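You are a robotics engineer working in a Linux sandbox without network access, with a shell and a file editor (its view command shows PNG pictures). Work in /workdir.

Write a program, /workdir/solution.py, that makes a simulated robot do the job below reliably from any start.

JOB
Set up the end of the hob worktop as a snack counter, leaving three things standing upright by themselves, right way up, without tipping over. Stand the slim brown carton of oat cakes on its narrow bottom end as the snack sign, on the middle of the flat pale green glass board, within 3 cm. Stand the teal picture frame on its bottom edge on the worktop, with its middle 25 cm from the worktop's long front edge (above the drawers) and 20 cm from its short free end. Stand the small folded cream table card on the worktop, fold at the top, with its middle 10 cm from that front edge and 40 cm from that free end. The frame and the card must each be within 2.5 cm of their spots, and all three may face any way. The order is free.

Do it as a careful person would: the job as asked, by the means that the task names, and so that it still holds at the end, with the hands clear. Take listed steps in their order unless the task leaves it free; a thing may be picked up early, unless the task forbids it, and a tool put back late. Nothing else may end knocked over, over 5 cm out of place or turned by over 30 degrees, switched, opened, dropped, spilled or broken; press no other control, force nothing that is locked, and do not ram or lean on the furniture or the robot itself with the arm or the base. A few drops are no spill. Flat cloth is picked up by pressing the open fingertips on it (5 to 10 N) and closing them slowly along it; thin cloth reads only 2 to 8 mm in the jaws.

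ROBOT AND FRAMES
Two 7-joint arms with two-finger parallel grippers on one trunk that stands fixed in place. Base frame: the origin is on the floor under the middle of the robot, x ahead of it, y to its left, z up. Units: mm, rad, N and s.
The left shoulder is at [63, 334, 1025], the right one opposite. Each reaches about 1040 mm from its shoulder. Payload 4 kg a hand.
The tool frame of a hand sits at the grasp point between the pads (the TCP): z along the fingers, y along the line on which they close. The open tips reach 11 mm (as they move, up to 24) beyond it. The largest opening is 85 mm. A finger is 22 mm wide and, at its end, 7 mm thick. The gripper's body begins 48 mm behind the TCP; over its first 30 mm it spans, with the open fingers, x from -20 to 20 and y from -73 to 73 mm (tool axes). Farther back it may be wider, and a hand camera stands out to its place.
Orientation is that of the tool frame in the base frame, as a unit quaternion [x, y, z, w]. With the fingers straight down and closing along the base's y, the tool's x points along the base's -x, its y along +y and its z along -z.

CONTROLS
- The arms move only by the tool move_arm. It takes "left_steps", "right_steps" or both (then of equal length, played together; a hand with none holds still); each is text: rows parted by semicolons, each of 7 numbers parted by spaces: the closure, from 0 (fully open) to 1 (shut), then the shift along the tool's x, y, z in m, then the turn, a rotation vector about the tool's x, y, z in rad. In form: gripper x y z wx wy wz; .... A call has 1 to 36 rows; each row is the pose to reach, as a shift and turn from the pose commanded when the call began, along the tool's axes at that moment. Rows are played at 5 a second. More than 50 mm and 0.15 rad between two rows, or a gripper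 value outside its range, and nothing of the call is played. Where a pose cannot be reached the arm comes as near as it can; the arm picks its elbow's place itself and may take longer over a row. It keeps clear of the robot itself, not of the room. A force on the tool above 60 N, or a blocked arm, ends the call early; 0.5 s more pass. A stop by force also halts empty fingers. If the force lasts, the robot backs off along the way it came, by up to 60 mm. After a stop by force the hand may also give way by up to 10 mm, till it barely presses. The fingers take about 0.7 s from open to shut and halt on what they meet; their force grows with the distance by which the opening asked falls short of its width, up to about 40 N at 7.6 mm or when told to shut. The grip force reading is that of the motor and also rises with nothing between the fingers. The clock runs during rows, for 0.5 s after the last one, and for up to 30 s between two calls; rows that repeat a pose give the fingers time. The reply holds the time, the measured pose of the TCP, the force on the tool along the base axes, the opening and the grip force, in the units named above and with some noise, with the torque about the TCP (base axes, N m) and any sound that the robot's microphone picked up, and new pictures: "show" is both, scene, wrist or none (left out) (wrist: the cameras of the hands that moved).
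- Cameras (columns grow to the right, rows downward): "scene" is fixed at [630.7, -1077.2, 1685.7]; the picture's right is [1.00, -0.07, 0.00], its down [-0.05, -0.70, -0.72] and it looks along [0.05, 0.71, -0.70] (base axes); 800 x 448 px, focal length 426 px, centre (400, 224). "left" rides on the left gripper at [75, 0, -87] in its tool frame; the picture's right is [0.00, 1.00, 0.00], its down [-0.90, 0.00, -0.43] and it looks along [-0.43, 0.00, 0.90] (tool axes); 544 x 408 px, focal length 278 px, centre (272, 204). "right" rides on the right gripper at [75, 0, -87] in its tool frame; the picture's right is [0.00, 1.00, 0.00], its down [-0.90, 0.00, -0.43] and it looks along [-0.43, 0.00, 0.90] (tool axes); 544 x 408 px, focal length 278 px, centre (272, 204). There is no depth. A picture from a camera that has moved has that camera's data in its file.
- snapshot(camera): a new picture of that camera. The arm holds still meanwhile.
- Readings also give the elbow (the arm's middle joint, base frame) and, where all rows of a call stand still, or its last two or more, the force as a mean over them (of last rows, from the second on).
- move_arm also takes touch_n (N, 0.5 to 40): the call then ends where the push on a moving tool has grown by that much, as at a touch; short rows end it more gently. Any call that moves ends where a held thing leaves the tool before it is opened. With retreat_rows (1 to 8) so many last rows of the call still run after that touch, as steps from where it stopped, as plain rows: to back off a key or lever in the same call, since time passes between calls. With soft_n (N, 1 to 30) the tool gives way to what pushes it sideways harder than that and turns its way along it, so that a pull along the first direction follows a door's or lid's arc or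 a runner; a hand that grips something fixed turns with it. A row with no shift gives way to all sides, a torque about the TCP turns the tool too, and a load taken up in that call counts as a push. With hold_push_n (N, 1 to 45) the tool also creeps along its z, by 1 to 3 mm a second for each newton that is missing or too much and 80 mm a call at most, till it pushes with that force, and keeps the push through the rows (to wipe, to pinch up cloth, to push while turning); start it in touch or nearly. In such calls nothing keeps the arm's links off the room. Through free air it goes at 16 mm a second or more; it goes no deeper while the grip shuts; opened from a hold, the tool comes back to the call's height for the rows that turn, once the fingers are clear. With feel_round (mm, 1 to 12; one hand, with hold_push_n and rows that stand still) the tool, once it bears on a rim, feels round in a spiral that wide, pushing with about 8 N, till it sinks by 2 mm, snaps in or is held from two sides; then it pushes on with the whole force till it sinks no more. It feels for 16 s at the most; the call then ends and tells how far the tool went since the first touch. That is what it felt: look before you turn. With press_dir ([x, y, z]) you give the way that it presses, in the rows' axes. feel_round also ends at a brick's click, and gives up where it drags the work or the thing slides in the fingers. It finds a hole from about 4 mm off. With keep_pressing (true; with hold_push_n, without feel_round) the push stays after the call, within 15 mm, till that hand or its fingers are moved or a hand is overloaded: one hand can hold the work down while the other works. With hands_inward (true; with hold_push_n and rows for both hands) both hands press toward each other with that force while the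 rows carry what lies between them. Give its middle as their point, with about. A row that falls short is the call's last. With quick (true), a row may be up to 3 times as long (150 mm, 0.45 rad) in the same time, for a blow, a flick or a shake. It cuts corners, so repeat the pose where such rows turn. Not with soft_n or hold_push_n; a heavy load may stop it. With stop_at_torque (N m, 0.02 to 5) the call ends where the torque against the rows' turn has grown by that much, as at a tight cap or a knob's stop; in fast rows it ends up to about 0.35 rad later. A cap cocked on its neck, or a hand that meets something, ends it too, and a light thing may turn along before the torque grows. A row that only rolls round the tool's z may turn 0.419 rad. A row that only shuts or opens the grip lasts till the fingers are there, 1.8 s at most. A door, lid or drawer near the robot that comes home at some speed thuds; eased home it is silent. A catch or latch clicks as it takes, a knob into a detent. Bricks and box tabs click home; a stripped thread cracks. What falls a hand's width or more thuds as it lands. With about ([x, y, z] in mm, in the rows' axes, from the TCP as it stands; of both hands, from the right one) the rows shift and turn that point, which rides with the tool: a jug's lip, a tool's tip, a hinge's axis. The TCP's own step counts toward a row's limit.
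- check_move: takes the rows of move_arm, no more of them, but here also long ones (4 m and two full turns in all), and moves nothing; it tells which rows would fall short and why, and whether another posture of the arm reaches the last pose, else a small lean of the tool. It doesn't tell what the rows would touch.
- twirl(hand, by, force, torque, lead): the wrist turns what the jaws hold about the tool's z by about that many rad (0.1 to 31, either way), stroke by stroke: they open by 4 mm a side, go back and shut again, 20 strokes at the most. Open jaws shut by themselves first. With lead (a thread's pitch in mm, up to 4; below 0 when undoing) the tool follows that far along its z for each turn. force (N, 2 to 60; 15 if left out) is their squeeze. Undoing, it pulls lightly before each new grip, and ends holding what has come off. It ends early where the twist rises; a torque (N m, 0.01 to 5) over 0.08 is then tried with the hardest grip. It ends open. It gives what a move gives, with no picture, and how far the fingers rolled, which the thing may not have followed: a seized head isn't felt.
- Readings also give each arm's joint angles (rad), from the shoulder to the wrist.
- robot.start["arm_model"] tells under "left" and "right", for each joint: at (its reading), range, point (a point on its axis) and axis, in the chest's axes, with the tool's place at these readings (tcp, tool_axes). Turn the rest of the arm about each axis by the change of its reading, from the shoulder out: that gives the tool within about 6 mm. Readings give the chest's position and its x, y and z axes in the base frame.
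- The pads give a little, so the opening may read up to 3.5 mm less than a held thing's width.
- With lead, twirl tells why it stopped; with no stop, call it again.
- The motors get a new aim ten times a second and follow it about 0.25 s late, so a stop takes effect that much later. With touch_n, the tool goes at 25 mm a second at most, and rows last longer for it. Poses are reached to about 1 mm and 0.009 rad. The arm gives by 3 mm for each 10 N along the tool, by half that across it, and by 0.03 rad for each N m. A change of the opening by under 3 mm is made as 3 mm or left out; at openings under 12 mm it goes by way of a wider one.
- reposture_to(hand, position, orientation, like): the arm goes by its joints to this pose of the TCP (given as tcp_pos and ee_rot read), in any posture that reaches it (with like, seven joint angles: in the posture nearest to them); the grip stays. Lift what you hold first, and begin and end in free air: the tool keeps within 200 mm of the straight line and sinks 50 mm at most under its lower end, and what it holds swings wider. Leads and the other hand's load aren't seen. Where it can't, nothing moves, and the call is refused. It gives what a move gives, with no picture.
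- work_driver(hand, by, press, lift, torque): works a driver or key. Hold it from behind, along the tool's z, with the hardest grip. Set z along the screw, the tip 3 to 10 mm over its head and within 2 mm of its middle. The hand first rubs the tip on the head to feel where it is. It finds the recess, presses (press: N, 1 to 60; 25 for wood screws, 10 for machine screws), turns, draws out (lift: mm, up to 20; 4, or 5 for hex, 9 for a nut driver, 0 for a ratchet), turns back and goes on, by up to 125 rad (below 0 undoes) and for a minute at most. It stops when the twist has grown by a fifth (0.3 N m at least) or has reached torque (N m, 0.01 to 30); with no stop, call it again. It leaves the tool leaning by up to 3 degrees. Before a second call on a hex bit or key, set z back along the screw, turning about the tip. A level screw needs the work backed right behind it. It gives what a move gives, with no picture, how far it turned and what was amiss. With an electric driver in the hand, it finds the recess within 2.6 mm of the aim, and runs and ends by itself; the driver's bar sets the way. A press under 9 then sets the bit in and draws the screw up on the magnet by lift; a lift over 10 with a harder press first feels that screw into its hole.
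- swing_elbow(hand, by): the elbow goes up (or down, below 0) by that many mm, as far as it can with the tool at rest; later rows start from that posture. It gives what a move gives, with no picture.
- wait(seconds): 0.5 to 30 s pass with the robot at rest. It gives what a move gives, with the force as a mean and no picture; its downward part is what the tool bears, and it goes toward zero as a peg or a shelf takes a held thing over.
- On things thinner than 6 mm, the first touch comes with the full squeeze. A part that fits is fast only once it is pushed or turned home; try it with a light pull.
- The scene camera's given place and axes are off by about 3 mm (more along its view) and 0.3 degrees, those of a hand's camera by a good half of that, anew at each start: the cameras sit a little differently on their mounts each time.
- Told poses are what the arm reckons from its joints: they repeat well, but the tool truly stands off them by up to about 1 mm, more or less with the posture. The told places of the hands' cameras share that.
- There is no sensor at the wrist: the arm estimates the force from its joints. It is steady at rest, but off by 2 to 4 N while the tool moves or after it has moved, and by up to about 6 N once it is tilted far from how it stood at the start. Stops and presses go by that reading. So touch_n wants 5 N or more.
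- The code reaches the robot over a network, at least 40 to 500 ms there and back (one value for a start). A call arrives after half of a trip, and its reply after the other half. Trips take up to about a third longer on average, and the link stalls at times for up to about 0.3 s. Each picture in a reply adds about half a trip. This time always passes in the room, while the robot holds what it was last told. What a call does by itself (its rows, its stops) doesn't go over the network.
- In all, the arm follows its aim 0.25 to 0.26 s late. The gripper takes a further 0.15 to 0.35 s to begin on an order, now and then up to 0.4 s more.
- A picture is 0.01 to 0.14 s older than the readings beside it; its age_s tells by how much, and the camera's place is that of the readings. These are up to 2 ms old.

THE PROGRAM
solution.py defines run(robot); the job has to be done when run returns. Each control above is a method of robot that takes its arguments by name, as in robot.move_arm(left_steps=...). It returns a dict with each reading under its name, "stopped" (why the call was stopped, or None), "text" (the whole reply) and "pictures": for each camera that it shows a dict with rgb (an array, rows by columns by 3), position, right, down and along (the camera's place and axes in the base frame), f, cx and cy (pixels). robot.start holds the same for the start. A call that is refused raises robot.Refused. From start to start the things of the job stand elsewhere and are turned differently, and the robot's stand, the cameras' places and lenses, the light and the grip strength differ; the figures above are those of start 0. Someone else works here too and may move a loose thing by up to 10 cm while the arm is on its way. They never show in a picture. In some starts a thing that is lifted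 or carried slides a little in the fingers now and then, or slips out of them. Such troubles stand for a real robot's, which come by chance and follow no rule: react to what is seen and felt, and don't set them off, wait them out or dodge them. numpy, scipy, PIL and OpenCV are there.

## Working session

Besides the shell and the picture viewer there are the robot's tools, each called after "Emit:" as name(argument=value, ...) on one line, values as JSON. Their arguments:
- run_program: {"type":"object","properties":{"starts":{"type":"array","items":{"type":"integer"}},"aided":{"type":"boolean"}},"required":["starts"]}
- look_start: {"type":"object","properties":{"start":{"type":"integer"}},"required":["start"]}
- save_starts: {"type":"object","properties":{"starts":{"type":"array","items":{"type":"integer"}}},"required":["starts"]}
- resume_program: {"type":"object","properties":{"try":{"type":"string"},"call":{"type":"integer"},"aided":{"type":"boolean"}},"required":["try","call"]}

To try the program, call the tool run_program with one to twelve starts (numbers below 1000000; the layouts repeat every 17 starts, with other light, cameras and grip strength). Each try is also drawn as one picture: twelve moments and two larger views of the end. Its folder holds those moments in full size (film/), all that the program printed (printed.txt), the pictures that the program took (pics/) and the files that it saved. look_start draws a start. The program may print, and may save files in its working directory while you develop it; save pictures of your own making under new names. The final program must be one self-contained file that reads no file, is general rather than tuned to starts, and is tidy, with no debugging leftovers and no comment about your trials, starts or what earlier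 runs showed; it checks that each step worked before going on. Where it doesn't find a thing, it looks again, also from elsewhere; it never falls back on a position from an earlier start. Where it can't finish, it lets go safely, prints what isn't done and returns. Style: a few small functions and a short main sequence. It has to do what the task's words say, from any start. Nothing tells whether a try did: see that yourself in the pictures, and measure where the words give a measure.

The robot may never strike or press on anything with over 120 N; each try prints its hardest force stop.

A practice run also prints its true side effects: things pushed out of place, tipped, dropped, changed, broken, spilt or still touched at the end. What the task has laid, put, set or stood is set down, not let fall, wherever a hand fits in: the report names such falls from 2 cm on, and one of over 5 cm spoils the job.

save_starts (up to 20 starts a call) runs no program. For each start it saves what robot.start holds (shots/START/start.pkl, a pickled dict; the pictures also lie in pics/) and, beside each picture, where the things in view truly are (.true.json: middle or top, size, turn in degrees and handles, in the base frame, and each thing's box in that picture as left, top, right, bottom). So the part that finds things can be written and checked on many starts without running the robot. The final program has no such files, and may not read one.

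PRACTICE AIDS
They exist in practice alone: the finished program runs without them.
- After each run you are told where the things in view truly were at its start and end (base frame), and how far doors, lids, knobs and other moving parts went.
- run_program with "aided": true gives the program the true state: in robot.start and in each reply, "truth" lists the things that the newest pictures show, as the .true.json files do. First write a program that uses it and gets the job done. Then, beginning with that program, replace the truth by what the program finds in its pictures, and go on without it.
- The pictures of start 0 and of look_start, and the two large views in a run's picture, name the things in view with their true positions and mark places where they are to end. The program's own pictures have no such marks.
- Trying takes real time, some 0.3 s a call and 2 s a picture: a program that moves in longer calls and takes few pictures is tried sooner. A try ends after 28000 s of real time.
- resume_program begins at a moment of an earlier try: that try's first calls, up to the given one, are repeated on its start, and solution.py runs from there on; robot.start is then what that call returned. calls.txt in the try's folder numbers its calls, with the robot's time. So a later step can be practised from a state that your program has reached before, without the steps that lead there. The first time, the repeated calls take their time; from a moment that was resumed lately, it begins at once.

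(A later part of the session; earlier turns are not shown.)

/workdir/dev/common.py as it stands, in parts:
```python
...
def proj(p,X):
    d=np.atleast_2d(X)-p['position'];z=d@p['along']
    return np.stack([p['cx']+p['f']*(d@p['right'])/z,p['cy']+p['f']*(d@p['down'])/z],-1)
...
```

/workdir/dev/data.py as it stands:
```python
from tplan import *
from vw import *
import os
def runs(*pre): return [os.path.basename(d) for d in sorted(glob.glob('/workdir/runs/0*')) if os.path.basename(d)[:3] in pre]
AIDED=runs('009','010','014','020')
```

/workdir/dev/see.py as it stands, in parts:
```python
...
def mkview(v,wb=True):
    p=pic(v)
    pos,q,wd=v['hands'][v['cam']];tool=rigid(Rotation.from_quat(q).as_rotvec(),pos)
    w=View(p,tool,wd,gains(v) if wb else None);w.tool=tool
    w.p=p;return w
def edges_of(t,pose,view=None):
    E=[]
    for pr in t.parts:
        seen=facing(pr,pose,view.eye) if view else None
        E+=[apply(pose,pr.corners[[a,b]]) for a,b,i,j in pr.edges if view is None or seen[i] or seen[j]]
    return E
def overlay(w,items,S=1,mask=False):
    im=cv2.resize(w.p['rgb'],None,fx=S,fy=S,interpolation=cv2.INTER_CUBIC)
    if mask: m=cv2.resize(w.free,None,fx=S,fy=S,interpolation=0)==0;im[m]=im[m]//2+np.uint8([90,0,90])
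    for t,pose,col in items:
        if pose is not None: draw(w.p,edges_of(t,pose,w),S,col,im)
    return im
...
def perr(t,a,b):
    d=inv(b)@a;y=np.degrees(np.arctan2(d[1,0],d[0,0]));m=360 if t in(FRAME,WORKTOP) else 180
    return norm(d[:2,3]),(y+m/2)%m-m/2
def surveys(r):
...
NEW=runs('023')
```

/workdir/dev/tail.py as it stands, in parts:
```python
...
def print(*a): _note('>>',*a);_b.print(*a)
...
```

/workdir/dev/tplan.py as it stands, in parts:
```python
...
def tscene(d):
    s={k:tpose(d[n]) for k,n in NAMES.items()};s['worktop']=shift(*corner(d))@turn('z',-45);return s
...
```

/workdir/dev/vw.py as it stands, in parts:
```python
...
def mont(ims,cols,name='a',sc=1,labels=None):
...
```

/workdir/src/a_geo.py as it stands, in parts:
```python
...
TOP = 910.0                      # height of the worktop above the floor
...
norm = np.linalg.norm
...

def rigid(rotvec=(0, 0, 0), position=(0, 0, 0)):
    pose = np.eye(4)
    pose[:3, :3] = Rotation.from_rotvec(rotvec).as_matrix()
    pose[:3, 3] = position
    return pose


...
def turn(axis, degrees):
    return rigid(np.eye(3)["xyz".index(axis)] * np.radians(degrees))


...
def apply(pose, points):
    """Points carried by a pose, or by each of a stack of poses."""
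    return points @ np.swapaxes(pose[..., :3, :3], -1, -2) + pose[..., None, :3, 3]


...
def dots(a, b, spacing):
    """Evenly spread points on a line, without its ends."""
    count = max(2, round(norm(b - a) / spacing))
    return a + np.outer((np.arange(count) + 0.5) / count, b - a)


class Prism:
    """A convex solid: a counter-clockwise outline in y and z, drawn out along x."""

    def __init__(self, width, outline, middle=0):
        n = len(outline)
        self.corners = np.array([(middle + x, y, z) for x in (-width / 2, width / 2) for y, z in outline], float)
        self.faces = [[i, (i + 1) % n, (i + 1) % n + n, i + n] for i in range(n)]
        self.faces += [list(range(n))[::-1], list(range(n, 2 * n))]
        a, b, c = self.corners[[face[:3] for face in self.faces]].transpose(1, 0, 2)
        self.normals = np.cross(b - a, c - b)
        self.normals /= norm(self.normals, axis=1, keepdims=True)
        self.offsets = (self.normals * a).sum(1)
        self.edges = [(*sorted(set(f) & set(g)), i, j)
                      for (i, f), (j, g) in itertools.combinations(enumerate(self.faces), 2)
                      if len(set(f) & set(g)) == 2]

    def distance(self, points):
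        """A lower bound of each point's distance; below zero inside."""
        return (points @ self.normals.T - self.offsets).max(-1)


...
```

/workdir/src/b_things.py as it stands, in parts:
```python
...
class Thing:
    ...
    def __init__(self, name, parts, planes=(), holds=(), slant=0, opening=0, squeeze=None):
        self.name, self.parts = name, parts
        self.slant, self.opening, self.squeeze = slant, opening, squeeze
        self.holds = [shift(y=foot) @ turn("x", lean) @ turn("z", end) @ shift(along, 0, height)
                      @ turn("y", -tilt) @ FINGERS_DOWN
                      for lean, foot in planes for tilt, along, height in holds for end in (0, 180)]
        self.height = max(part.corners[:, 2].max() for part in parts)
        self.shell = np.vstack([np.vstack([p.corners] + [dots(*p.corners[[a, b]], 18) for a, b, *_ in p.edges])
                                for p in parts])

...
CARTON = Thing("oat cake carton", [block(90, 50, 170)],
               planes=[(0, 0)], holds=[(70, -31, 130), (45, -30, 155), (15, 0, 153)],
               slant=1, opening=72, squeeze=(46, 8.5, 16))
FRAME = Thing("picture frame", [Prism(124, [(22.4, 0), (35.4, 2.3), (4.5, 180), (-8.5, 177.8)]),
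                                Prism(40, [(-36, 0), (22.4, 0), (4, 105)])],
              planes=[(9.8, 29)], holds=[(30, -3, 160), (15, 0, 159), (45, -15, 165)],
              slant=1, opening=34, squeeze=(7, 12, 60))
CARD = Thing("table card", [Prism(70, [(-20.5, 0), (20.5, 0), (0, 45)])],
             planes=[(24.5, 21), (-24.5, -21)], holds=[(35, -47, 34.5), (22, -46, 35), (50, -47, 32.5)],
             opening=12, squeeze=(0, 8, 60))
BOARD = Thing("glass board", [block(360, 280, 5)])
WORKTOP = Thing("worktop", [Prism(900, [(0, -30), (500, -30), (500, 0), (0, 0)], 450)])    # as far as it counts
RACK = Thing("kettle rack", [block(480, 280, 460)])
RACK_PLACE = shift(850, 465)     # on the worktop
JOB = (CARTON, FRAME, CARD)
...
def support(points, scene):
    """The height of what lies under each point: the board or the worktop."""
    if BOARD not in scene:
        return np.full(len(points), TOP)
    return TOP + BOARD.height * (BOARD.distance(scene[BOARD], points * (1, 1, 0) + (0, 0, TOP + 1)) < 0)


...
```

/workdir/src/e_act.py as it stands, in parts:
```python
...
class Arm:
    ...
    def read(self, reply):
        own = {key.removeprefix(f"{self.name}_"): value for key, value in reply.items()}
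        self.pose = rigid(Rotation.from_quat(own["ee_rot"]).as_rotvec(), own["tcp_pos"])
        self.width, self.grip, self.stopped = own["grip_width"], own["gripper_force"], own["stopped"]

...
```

View /workdir/v/a.png

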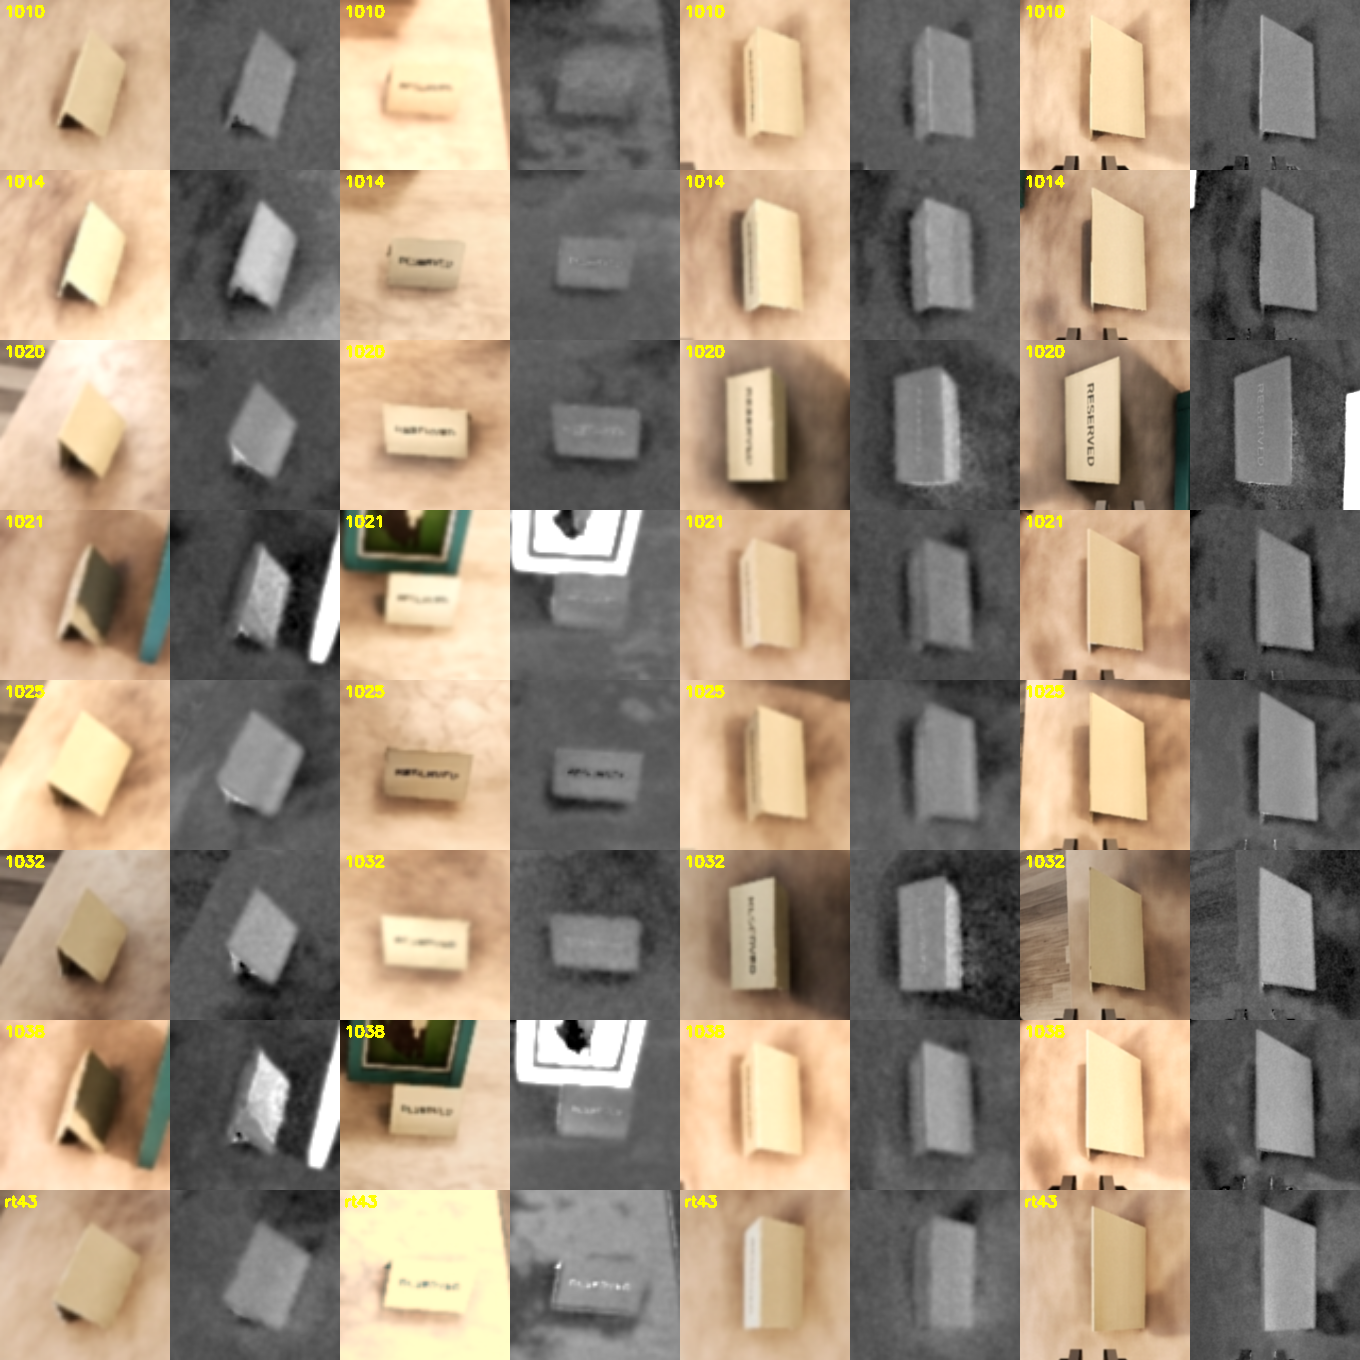

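```bash
cd /workdir && cat > src/c_see.py <<'E'


# ---------------------------------------------------------------- seeing

# tint:   how much each pixel looks like the thing, from its shades (light, red, yellow)
# rim:    whether this tint ends at the edge between a face that is seen and another face
# margin: mm to either side of such an edge that still tell
Look = namedtuple("Look", "tint rim margin")
LOOKS = {
    FRAME: Look(lambda light, red, yellow: np.clip(np.minimum(-red / 0.2, yellow / 0.3), 0, 1),
                lambda face, other: True, 6),
    CARTON: Look(lambda light, red, yellow: np.clip((red - 0.3) / 0.17, 0, 1),
                 lambda face, other: face in (2, 4, 5), 8),
    CARD: Look(lambda light, red, yellow: np.clip(yellow, -0.06, 0.25) / 0.07,
               lambda face, other: face in (1, 2) or other in (1, 2), 5),
    BOARD: Look(lambda light, red, yellow: np.clip(yellow, -0.06, 0.4) / 0.15,
                lambda face, other: face == 2, 20),
    WORKTOP: Look(lambda light, red, yellow: light / 0.6,
                  lambda face, other: face == 2 and other in (3, 4), 14),
}
# How far a pose may be off: mm along and rad about the thing's x, y and z.
STANDING = np.array([12, 12, 0.3, 0.001, 0.001, 0.15])
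HELD = np.array([8, 1.5, 8, 0.006, 0.08, 0.01])
WORKTOP_COLOUR = np.array([1.16, 1, 0.83])
EDGE_COLOURS = np.float32([[0.33, 0.33, 0.33], [1.2, -1.2, 0], [-1.8, 3.2, -1.4]]).T


class View:
    """A picture with its camera's place, and the part of it that the camera's own fingers leave free."""

    def __init__(self, picture, tool, width, gains=None):
        self.eye = np.array(picture["position"], np.float32)
        self.axes = np.array([picture[key] for key in ("right", "down", "along")], np.float32)
        self.focal, self.centre = picture["f"], np.float32([picture["cx"], picture["cy"]]) - 0.5
        self.rgb = cv2.GaussianBlur(picture["rgb"].astype(np.float32), (0, 0), 0.8) + 8
        self.rgb *= np.float32(1 if gains is None else gains)
        self.colours = self.rgb @ EDGE_COLOURS
        r, g, b = np.log(self.rgb).transpose(2, 0, 1)
        self.shades = g, r - g, g - b - 1.3 * (r - g)
        self.free = np.pad(np.ones(np.subtract(g.shape, 6), np.uint8), 3)
        for solid in finger_solids(width):
            self.cover(self.free, apply(tool, solid))

    def project(self, points):
        local = (points - self.eye) @ self.axes.T
        return self.centre + self.focal * local[..., :2] / np.maximum(local[..., 2:], 1)

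    def cover(self, mask, corners):
        if np.all((corners - self.eye) @ self.axes[2] > 5):
            hull = cv2.convexHull(self.project(corners).round().astype(np.int32))
            cv2.fillConvexPoly(mask, hull, 0)
            cv2.polylines(mask, [hull], True, 0, 6)

    def free_for(self, thing, scene):
        """The pixels that show neither the fingers nor another of the known things."""
        mask = self.free.copy()
        for other in JOB + (BOARD,) * (thing is CARD):
            for part in other.parts if other is not thing and other in scene else ():
                self.cover(mask, apply(scene[other], part.corners))
        return mask


def finger_solids(width):
    """Corners of convex solids round the pads, their links and the palm, in the tool frame."""
    pad, tip = width / 2, 24 - 13 * (width / 85) ** 3
    outlines = [(11.5, [(pad, tip), (pad + 8, tip), (pad + 18, tip - 25), (pad + 18, tip - 45), (pad, tip - 38)]),
                (19, [(pad + 2, tip - 36), (pad + 25, tip - 36), (64 + pad / 3, -50), (pad / 2 + 2, -55)]),
                (23, [(0, -48), (45, -48), (45, -60), (0, -60)])]
    return [np.array([(x, side * y, z) for x in (-half, half) for y, z in outline])
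            for half, outline in outlines for side in (-1, 1)]


def at(image, pixels):
    """The image's values at pixels; those outside take the value at its border."""
    rows = pixels.reshape(len(pixels), -1, 2).astype(np.float32)
    values = cv2.remap(image, rows, None, cv2.INTER_LINEAR, borderMode=cv2.BORDER_REPLICATE)
    return values.reshape(pixels.shape[:-1] + image.shape[2:])


def leftward(directions):
    """Unit vectors to the left of directions in a picture."""
    return directions[..., ::-1] * np.float32([1, -1]) / (norm(directions, axis=-1, keepdims=True) + 1e-9)


def white_balance(view, worktop):
    """Gains for red, green and blue that give the worktop its usual colour in this camera."""
    pixels = view.project(apply(worktop, lattice(WORKTOP, (20, 600), (20, 320), 0)))
    colours = at(view.rgb, pixels[at(view.free, pixels) > 0])
    bright = colours[colours.sum(1) > 0.6 * np.median(colours.sum(1))]
    return WORKTOP_COLOUR / np.median(bright / bright[:, 1:2], axis=0)


def facing(prism, poses, eye):
    """For each pose and face, whether the eye sees the face from outside."""
    local = np.einsum("...ji,...j->...i", poses[..., :3, :3], eye - poses[..., :3, 3])
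    return local @ prism.normals.T > prism.offsets


@functools.cache
def probes(thing):
    """Points on the tint's rim, points just ahead of them along it, and the faces to their left and right."""
    prism, look = thing.parts[0], LOOKS[thing]
    found = [(point, point + (b - a) / norm(b - a), face, other)
             for a, b, face, other in prism.edges if look.rim(face, other) for point in dots(a, b, 3 * look.margin)]
    points, ahead, face, other = zip(*found)
    return np.float32(points), np.float32(ahead), list(face), list(other)


def outline_match(thing, poses, view, scene, margin):
    """For each pose, how many points of its outline are in view, and how many part its tint from the rest."""
    points, ahead, face, other = probes(thing)
    tint = LOOKS[thing].tint(*view.shades)
    tint[view.free_for(thing, scene) == 0] = np.nan
    shown, matched = [], []
    for some in np.array_split(np.float32(poses), len(poses) // 2000 + 1):
        placed, seen = apply(some, points), facing(thing.parts[0], some, view.eye)
        pixels, far = view.project(placed), norm(placed - view.eye, axis=2, keepdims=True)
        inward = leftward(view.project(apply(some, ahead)) - pixels) * np.maximum(1.5, margin * view.focal / far)
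        step = at(tint, pixels + inward) - at(tint, pixels - inward)
        valid = seen[:, face] & (~seen[:, other] | (thing not in JOB)) & ~np.isnan(step)
        shown.append(valid.sum(1))
        matched.append(np.where(valid, np.clip(step, -0.5, 1), 0).sum(1))
    return np.concatenate(shown), np.concatenate(matched)


def outline_score(thing, poses, views, scene, margin):
    matches = [outline_match(thing, poses, view, scene, margin) for view in views]
    return sum(matched - 0.3 * shown for shown, matched in matches)


def nudged(pose, steps):
    """The pose after each step (mm along, rad about its own axes)."""
    moves = np.tile(np.eye(4), (len(steps), 1, 1))
    moves[:, :3, :3], moves[:, :3, 3] = Rotation.from_rotvec(steps[:, 3:]).as_matrix(), steps[:, :3]
    return pose @ moves


def fit_outline(thing, pose, views, scene, freedom):
    """Search round a pose, ever more finely, in the three ways in which it is freest."""
    radius = norm(thing.parts[0].corners, axis=1).max() / 2
    ways = np.flatnonzero(freedom > (5, 5, 5, 0.05, 0.05, 0.05))
    steps = np.zeros((7 ** 3, 6))
    steps[:, ways] = list(itertools.product(range(-3, 4), repeat=3))
    for margin in LOOKS[thing].margin * np.array([1, 0.5, 0.25]):
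        poses = nudged(pose, steps * margin * 0.6 / (1, 1, 1, radius, radius, radius))
        score = outline_score(thing, poses, views, scene, margin)
        pose = poses[np.argmax(score - 0.004 * abs(score.max()) * norm(steps, axis=1) ** 2)]
    return pose


def edge_marks(thing, pose, view, free):
    """Short pieces of the thing's edges that the view shows: five points each, in the thing's frame."""
    prism, rim = thing.parts[0], LOOKS[thing].rim
    seen, pieces = facing(prism, pose, view.eye), [np.empty((0, 5, 3))]
    for a, b, face, other in prism.edges:
        doubled = seen[other] and other < face and (rim(other, face) or thing is CARTON)
        if seen[face] and (rim(face, other) or thing is CARTON) and not doubled:
            line = dots(a, b, 0.25)
            pixels = view.project(apply(pose, line))
            run = np.r_[0, np.cumsum(np.minimum(norm(np.diff(pixels, axis=0), axis=1), 3))]
            points = line[np.searchsorted(run, np.arange(2, run[-1] - 2, 2.5))]
            pieces.append(points[:len(points) // 5 * 5].reshape(-1, 5, 3))
    pieces = np.vstack(pieces)
    return pieces[at(free, view.project(apply(pose, pieces))).all(1)] if len(pieces) else pieces


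def edge_offsets(view, pose, pieces, reach):
    """For each piece its normal in the picture, the pixels along it to the likeliest edge, and its strength."""
    pixels = view.project(apply(pose, pieces))
    normal = leftward(pixels[:, -1] - pixels[:, 0])
    across = np.arange(-2 * reach - 1, 2 * reach + 1.1, 0.25)
    profile = at(view.colours, pixels[:, :, None] + normal[:, None, None] * across[:, None]).mean(1)
    slope, across = norm(profile[:, 8:] - profile[:, :-8], axis=2) / 2, across[4:-4]
    peak = (slope >= np.roll(slope, 1, 1)) & (slope >= np.roll(slope, -1, 1))
    peak[:, [0, -1]] = False
    strength = peak * slope ** 2 / (slope ** 2 + 30)
    best = np.argmax(strength * slope ** 0.25 * np.exp(-0.5 * (across / reach) ** 2), axis=1)
    return normal, across[best], strength[np.arange(len(best)), best]


def fit_edges(thing, guess, views, scene, freedom):
    """Draw the pose onto the edges in the views; also tells for each view how many pieces show, and fit."""
    marks = [(view, edge_marks(thing, guess, view, view.free_for(thing, scene))) for view in views]
    marks = [(view, pieces) for view, pieces in marks if len(pieces) >= 4]
    pose, total = guess, np.zeros(6)
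    for reach in (5, 4, 3, 2, 2, 1.5, 1.5) if marks else ():
        rows = []
        for view, pieces in marks:
            normal, offset, strength = edge_offsets(view, pose, pieces, reach)
            moved = view.project(apply(nudged(pose, np.diag(freedom) / 100), pieces[:, 2]))
            slope = ((moved - view.project(apply(pose, pieces[:, 2]))) * normal).sum(2).T * 100
            rows.append(np.column_stack([slope, offset, strength]))
        slope, offset, strength = np.split(np.vstack(rows), [6, 7], axis=1)
        step = np.zeros((6, 1))
        for _ in range(4):
            weighted = (slope * strength / (1 + ((offset - slope @ step) / (0.6 * reach)) ** 2) ** 2).T
            step = np.linalg.solve(weighted @ slope + np.eye(6), weighted @ offset - total[:, None])
        total += step[:, 0]
        pose = nudged(guess, total[None] * freedom)[0]
    found = [edge_offsets(view, pose, pieces, 1.5) for view, pieces in marks]
    return pose, [(len(offset), strength[abs(offset) < 2].sum()) for _, offset, strength in found]


def fit(thing, views, guess, scene, freedom):
    pose, edges = fit_edges(thing, fit_outline(thing, guess, views, scene, freedom), views, scene, freedom)
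    tints = [outline_match(thing, pose[None], view, scene, LOOKS[thing].margin / 2) for view in views]
    tints = [(int(a[0]), float(b[0])) for a, b in tints]
    fit.last = (edges, tints)
    share = lambda pairs, doubt: sum(b for a, b in pairs) / (sum(a for a, b in pairs) + doubt)
    return pose, share(edges, 3), share(tints, 2)


def follow(thing, views, guess, scene, freedom=STANDING):
    """The thing's pose near a guess, or None if the views don't show it there."""
    return fit(thing, views, guess, scene, freedom)[0]


def best_of(thing, poses, views, scene):
    """The pose, near one of many, at which the views show the thing; None if they don't."""
    score, fits = outline_score(thing, poses, views, scene, LOOKS[thing].margin), []
    for _ in range(4):
        guess = poses[np.argmax(score)]
        fits.append((*fit(thing, views, guess, scene, STANDING), fit.last))
        like = (norm(poses[:, :3, 3] - guess[:3, 3], axis=1) < 20) & (np.abs(poses[:, :3, 0] @ guess[:3, 0]) > 0.9)
        score[like] = -np.inf
    best_of.last = fits
    return max(fits, key=lambda f: f[1] + f[2])[0]


def spread(thing, places, degrees):
    """Upright poses at all these places, turned in all ways within a range, as densely as the search needs."""
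    step = 60 * LOOKS[thing].margin / np.abs(thing.parts[0].corners[:, :2]).max()
    poses = np.tile([turn("z", angle) for angle in np.arange(*degrees, step)], (len(places), 1, 1, 1))
    poses[..., :3, 3] = places[:, None]
    return poses.reshape(-1, 4, 4)


def lattice(thing, xs, ys, z):
    step = 1.4 * LOOKS[thing].margin
    return np.array([(x, y, z) for x in np.arange(*xs, step) for y in np.arange(*ys, step)])


def worktop_in(views):
    return best_of(WORKTOP, spread(WORKTOP, lattice(WORKTOP, (80, 420), (-150, 280), TOP), (-70, -20)), views, {})


def locate(thing, views, scene):
    """Search the whole worktop for a thing that stands on it or on the board."""
    places = apply(scene["worktop"], lattice(thing, (10, 1050), (10, 480), 0))
    places = places[RACK.distance(scene["worktop"] @ RACK_PLACE, places + (0, 0, 50)) > 0]
    places[:, 2] = support(places, scene)
    likeness = 0
    for view in views:
        tint, free = LOOKS[thing].tint(*view.shades), view.free_for(thing, scene).astype(np.float32)
        around = cv2.blur(tint * free, (61, 61)) / (cv2.blur(free, (61, 61)) + 1e-3)
        stands_out = cv2.blur(np.clip(tint - around, -0.3, 1) * free, (5, 5))
        likeness += at(stands_out, view.project(places + (0, 0, thing.height - 12)))
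    places = places[np.argsort(-likeness)[:600]]
    return best_of(thing, spread(thing, places, (0, 360 if thing is FRAME else 180)), views, scene)
E
python3 - <<'E'
p='/workdir/src/a_geo.py';s=open(p).read()
old=s[s.index("class Prism"):s.index("    def distance(self, points):")]
new='''class Prism:
    """A convex solid: a counter-clockwise outline in y and z, drawn out along x.

    Each edge is listed both ways: from, to, the face to its left and the face to its right.
    """

    def __init__(self, width, outline, middle=0):
        n = len(outline)
        self.corners = np.array([(middle + x, y, z) for x in (-width / 2, width / 2) for y, z in outline], float)
        faces = [[i, (i + 1) % n, (i + 1) % n + n, i + n] for i in range(n)]
        faces += [list(range(n))[::-1], list(range(n, 2 * n))]
        a, b, c = self.corners[[face[:3] for face in faces]].transpose(1, 0, 2)
        self.normals = np.cross(b - a, c - b)
        self.normals /= norm(self.normals, axis=1, keepdims=True)
        self.offsets = (self.normals * a).sum(1)
        left = {(face[k - 1], face[k]): i for i, face in enumerate(faces) for k in range(len(face))}
        self.edges = [(self.corners[a], self.corners[b], left[a, b], left[b, a]) for a, b in left]

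'''
s=s.replace(old,new);open(p,'w').write(s)
p='/workdir/src/b_things.py';s=open(p).read()
s=s.replace('''        self.shell = np.vstack([np.vstack([p.corners] + [dots(*p.corners[[a, b]], 18) for a, b, *_ in p.edges])
                                for p in parts])''','''        self.shell = np.vstack([part.corners for part in parts]
                               + [dots(a, b, 18) for part in parts for a, b, i, j in part.edges if i < j])''')
open(p,'w').write(s)
p='/workdir/dev/see.py';s=open(p).read()
s=s.replace("E+=[apply(pose,pr.corners[[a,b]]) for a,b,i,j in pr.edges if view is None or seen[i] or seen[j]]","E+=[apply(pose,np.array([a,b])) for a,b,i,j in pr.edges if i<j and (view is None or seen[i] or seen[j])]")
open(p,'w').write(s)
E
cat > dev/t_loc.py <<'E'
from see import *
def fm(L): return ' '.join(f'{b/max(a,1):.2f}/{a}' for a,b in L)
if __name__=='__main__':
  E={};R=NEW if len(sys.argv)<2 else runs(*sys.argv[1:])
  for r in R:
    SS=surveys(r)
    for k,S in enumerate(SS):
        if k not in(0,len(SS)//2,len(SS)-1): continue
        ws=[mkview(v) for v in S];T=tscene(S[-1]['truth']);sc={'worktop':T['worktop']}
        for t in (FRAME,BOARD,CARTON,CARD):
            t0=time.time();p=locate(t,ws,sc);sc[t]=p;e=perr(t,p,T[t])
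            F=sorted(best_of.last,key=lambda f:-f[1]-f[2]);f=F[0]
            wrong=[g[1]+g[2] for g in F if perr(t,g[0],T[t])[0]>15 or abs(perr(t,g[0],T[t])[1])>15]
            E.setdefault(t.name,[]).append([e[0],abs(e[1]),f[1],f[2],max(wrong,default=0),time.time()-t0])
            if e[0]>7 or abs(e[1])>3 or f[1]+f[2]<1.1: print(r[-4:],k,t.name[-5:],'%.1f %.1f'%e,'E',fm(f[3][0]),'T',fm(f[3][1]))
  print('pos yaw E T wrong time; min/50/90/max')
  for n,e in E.items(): print(n,len(e),np.percentile(e,[0,50,90,100],axis=0).T.round(2).tolist())
E
cd dev; python3 t_loc.py
```

```text
1008 0  card 2.7 -0.2 E 0.65/8 0.83/7 T 0.00/0 0.23/16 0.73/16
1008 2  card 6.4 -2.3 E 0.95/8 0.28/7 T 0.00/0 0.87/16 0.03/16
1020 0  card 2.7 -5.7 E 0.86/9 0.81/7 T 0.00/0 0.81/16 0.58/16
1020 2  card 4.1 -5.3 E 0.97/4 0.84/7 T 0.00/0 0.96/7 0.62/16
1024 3  card 2.3 -3.9 E 0.76/10 0.68/11 0.59/6 T 0.69/16 0.38/16 0.35/16
1025 4  card 2.3 -4.3 E 0.73/10 0.75/11 0.68/6 T 0.38/16 0.47/16 0.31/16
1028 3 frame 5.6 1.5 E 0.46/29 0.70/28 T 0.00/0 0.37/33 0.69/38
1038 6 frame 1.4 3.7 E 0.54/29 0.91/28 T 0.00/0 0.04/33 0.78/38
pos yaw E T wrong time; min/50/90/max
picture frame 36 [[0.44, 2.16, 5.19, 5.55], [0.04, 0.44, 1.87, 3.71], [0.54, 0.77, 0.85, 0.9], [0.43, 0.67, 0.77, 0.82], [0.65, 0.9, 0.98, 1.14], [2.52, 2.66, 2.79, 2.91]]
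glass board 36 [[1.48, 2.72, 3.13, 4.97], [0.01, 0.19, 0.62, 0.73], [0.78, 0.87, 0.91, 0.93], [0.8, 0.89, 0.93, 0.95], [0.0, 0.0, 1.16, 1.29], [0.26, 0.29, 0.31, 0.32]]
oat cake carton 36 [[0.54, 2.51, 5.0, 5.96], [0.02, 0.27, 0.82, 1.42], [0.63, 0.85, 0.89, 0.91], [0.47, 0.8, 0.91, 0.93], [0.0, 0.76, 0.98, 1.09], [0.31, 0.36, 0.38, 0.41]]
table card 36 [[0.79, 1.98, 4.64, 6.41], [0.04, 1.05, 3.29, 5.75], [0.53, 0.7, 0.78, 0.81], [0.37, 0.66, 0.78, 0.85], [0.0, 0.44, 0.78, 1.08], [0.4, 0.44, 0.47, 0.52]]
```

```bash
cd /workdir/dev && cat > t_show.py <<'E'
from t_loc import *
ims=[]
for r,k,t in (('023_start1038',6,FRAME),('023_start1028',3,FRAME),('023_start1008',2,CARD),('023_start1008',0,CARD),('023_start1020',0,CARD)):
    S=surveys(r)[k];T=tscene(S[-1]['truth']);ws=[mkview(v) for v in S[1:]];sc={q:T[q] for q in T if q is not t and (q=='worktop' or t is CARD or q is FRAME)}
    p=locate(t,ws,sc)
    for w in ws:
        h=35 if t is CARD else 105;Z=280//(2*h)+(t is FRAME)
        q=(proj(w.p,T[t][:3,3]+[0,0,t.height/2])[0]).astype(int);x=np.clip(q[0]-h,0,544-2*h);y=np.clip(q[1]-h,0,408-2*h)
        im=overlay(w,[(t,T[t],(0,255,255)),(t,p,(255,0,255))],Z)[Z*y:Z*(y+2*h),Z*x:Z*(x+2*h)]
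        ti=LOOKS[t].tint(*w.shades)*w.free_for(t,sc);ti=np.clip(ti*(60 if t is CARD else 150)+80,0,255).astype(np.uint8)[y:y+2*h,x:x+2*h]
        ims+=[cv2.resize(im,(300,300)),np.dstack([cv2.resize(ti,(300,300))]*3)]
mont(ims,4)
E
python3 t_show.py
```

```text
(no output)
```

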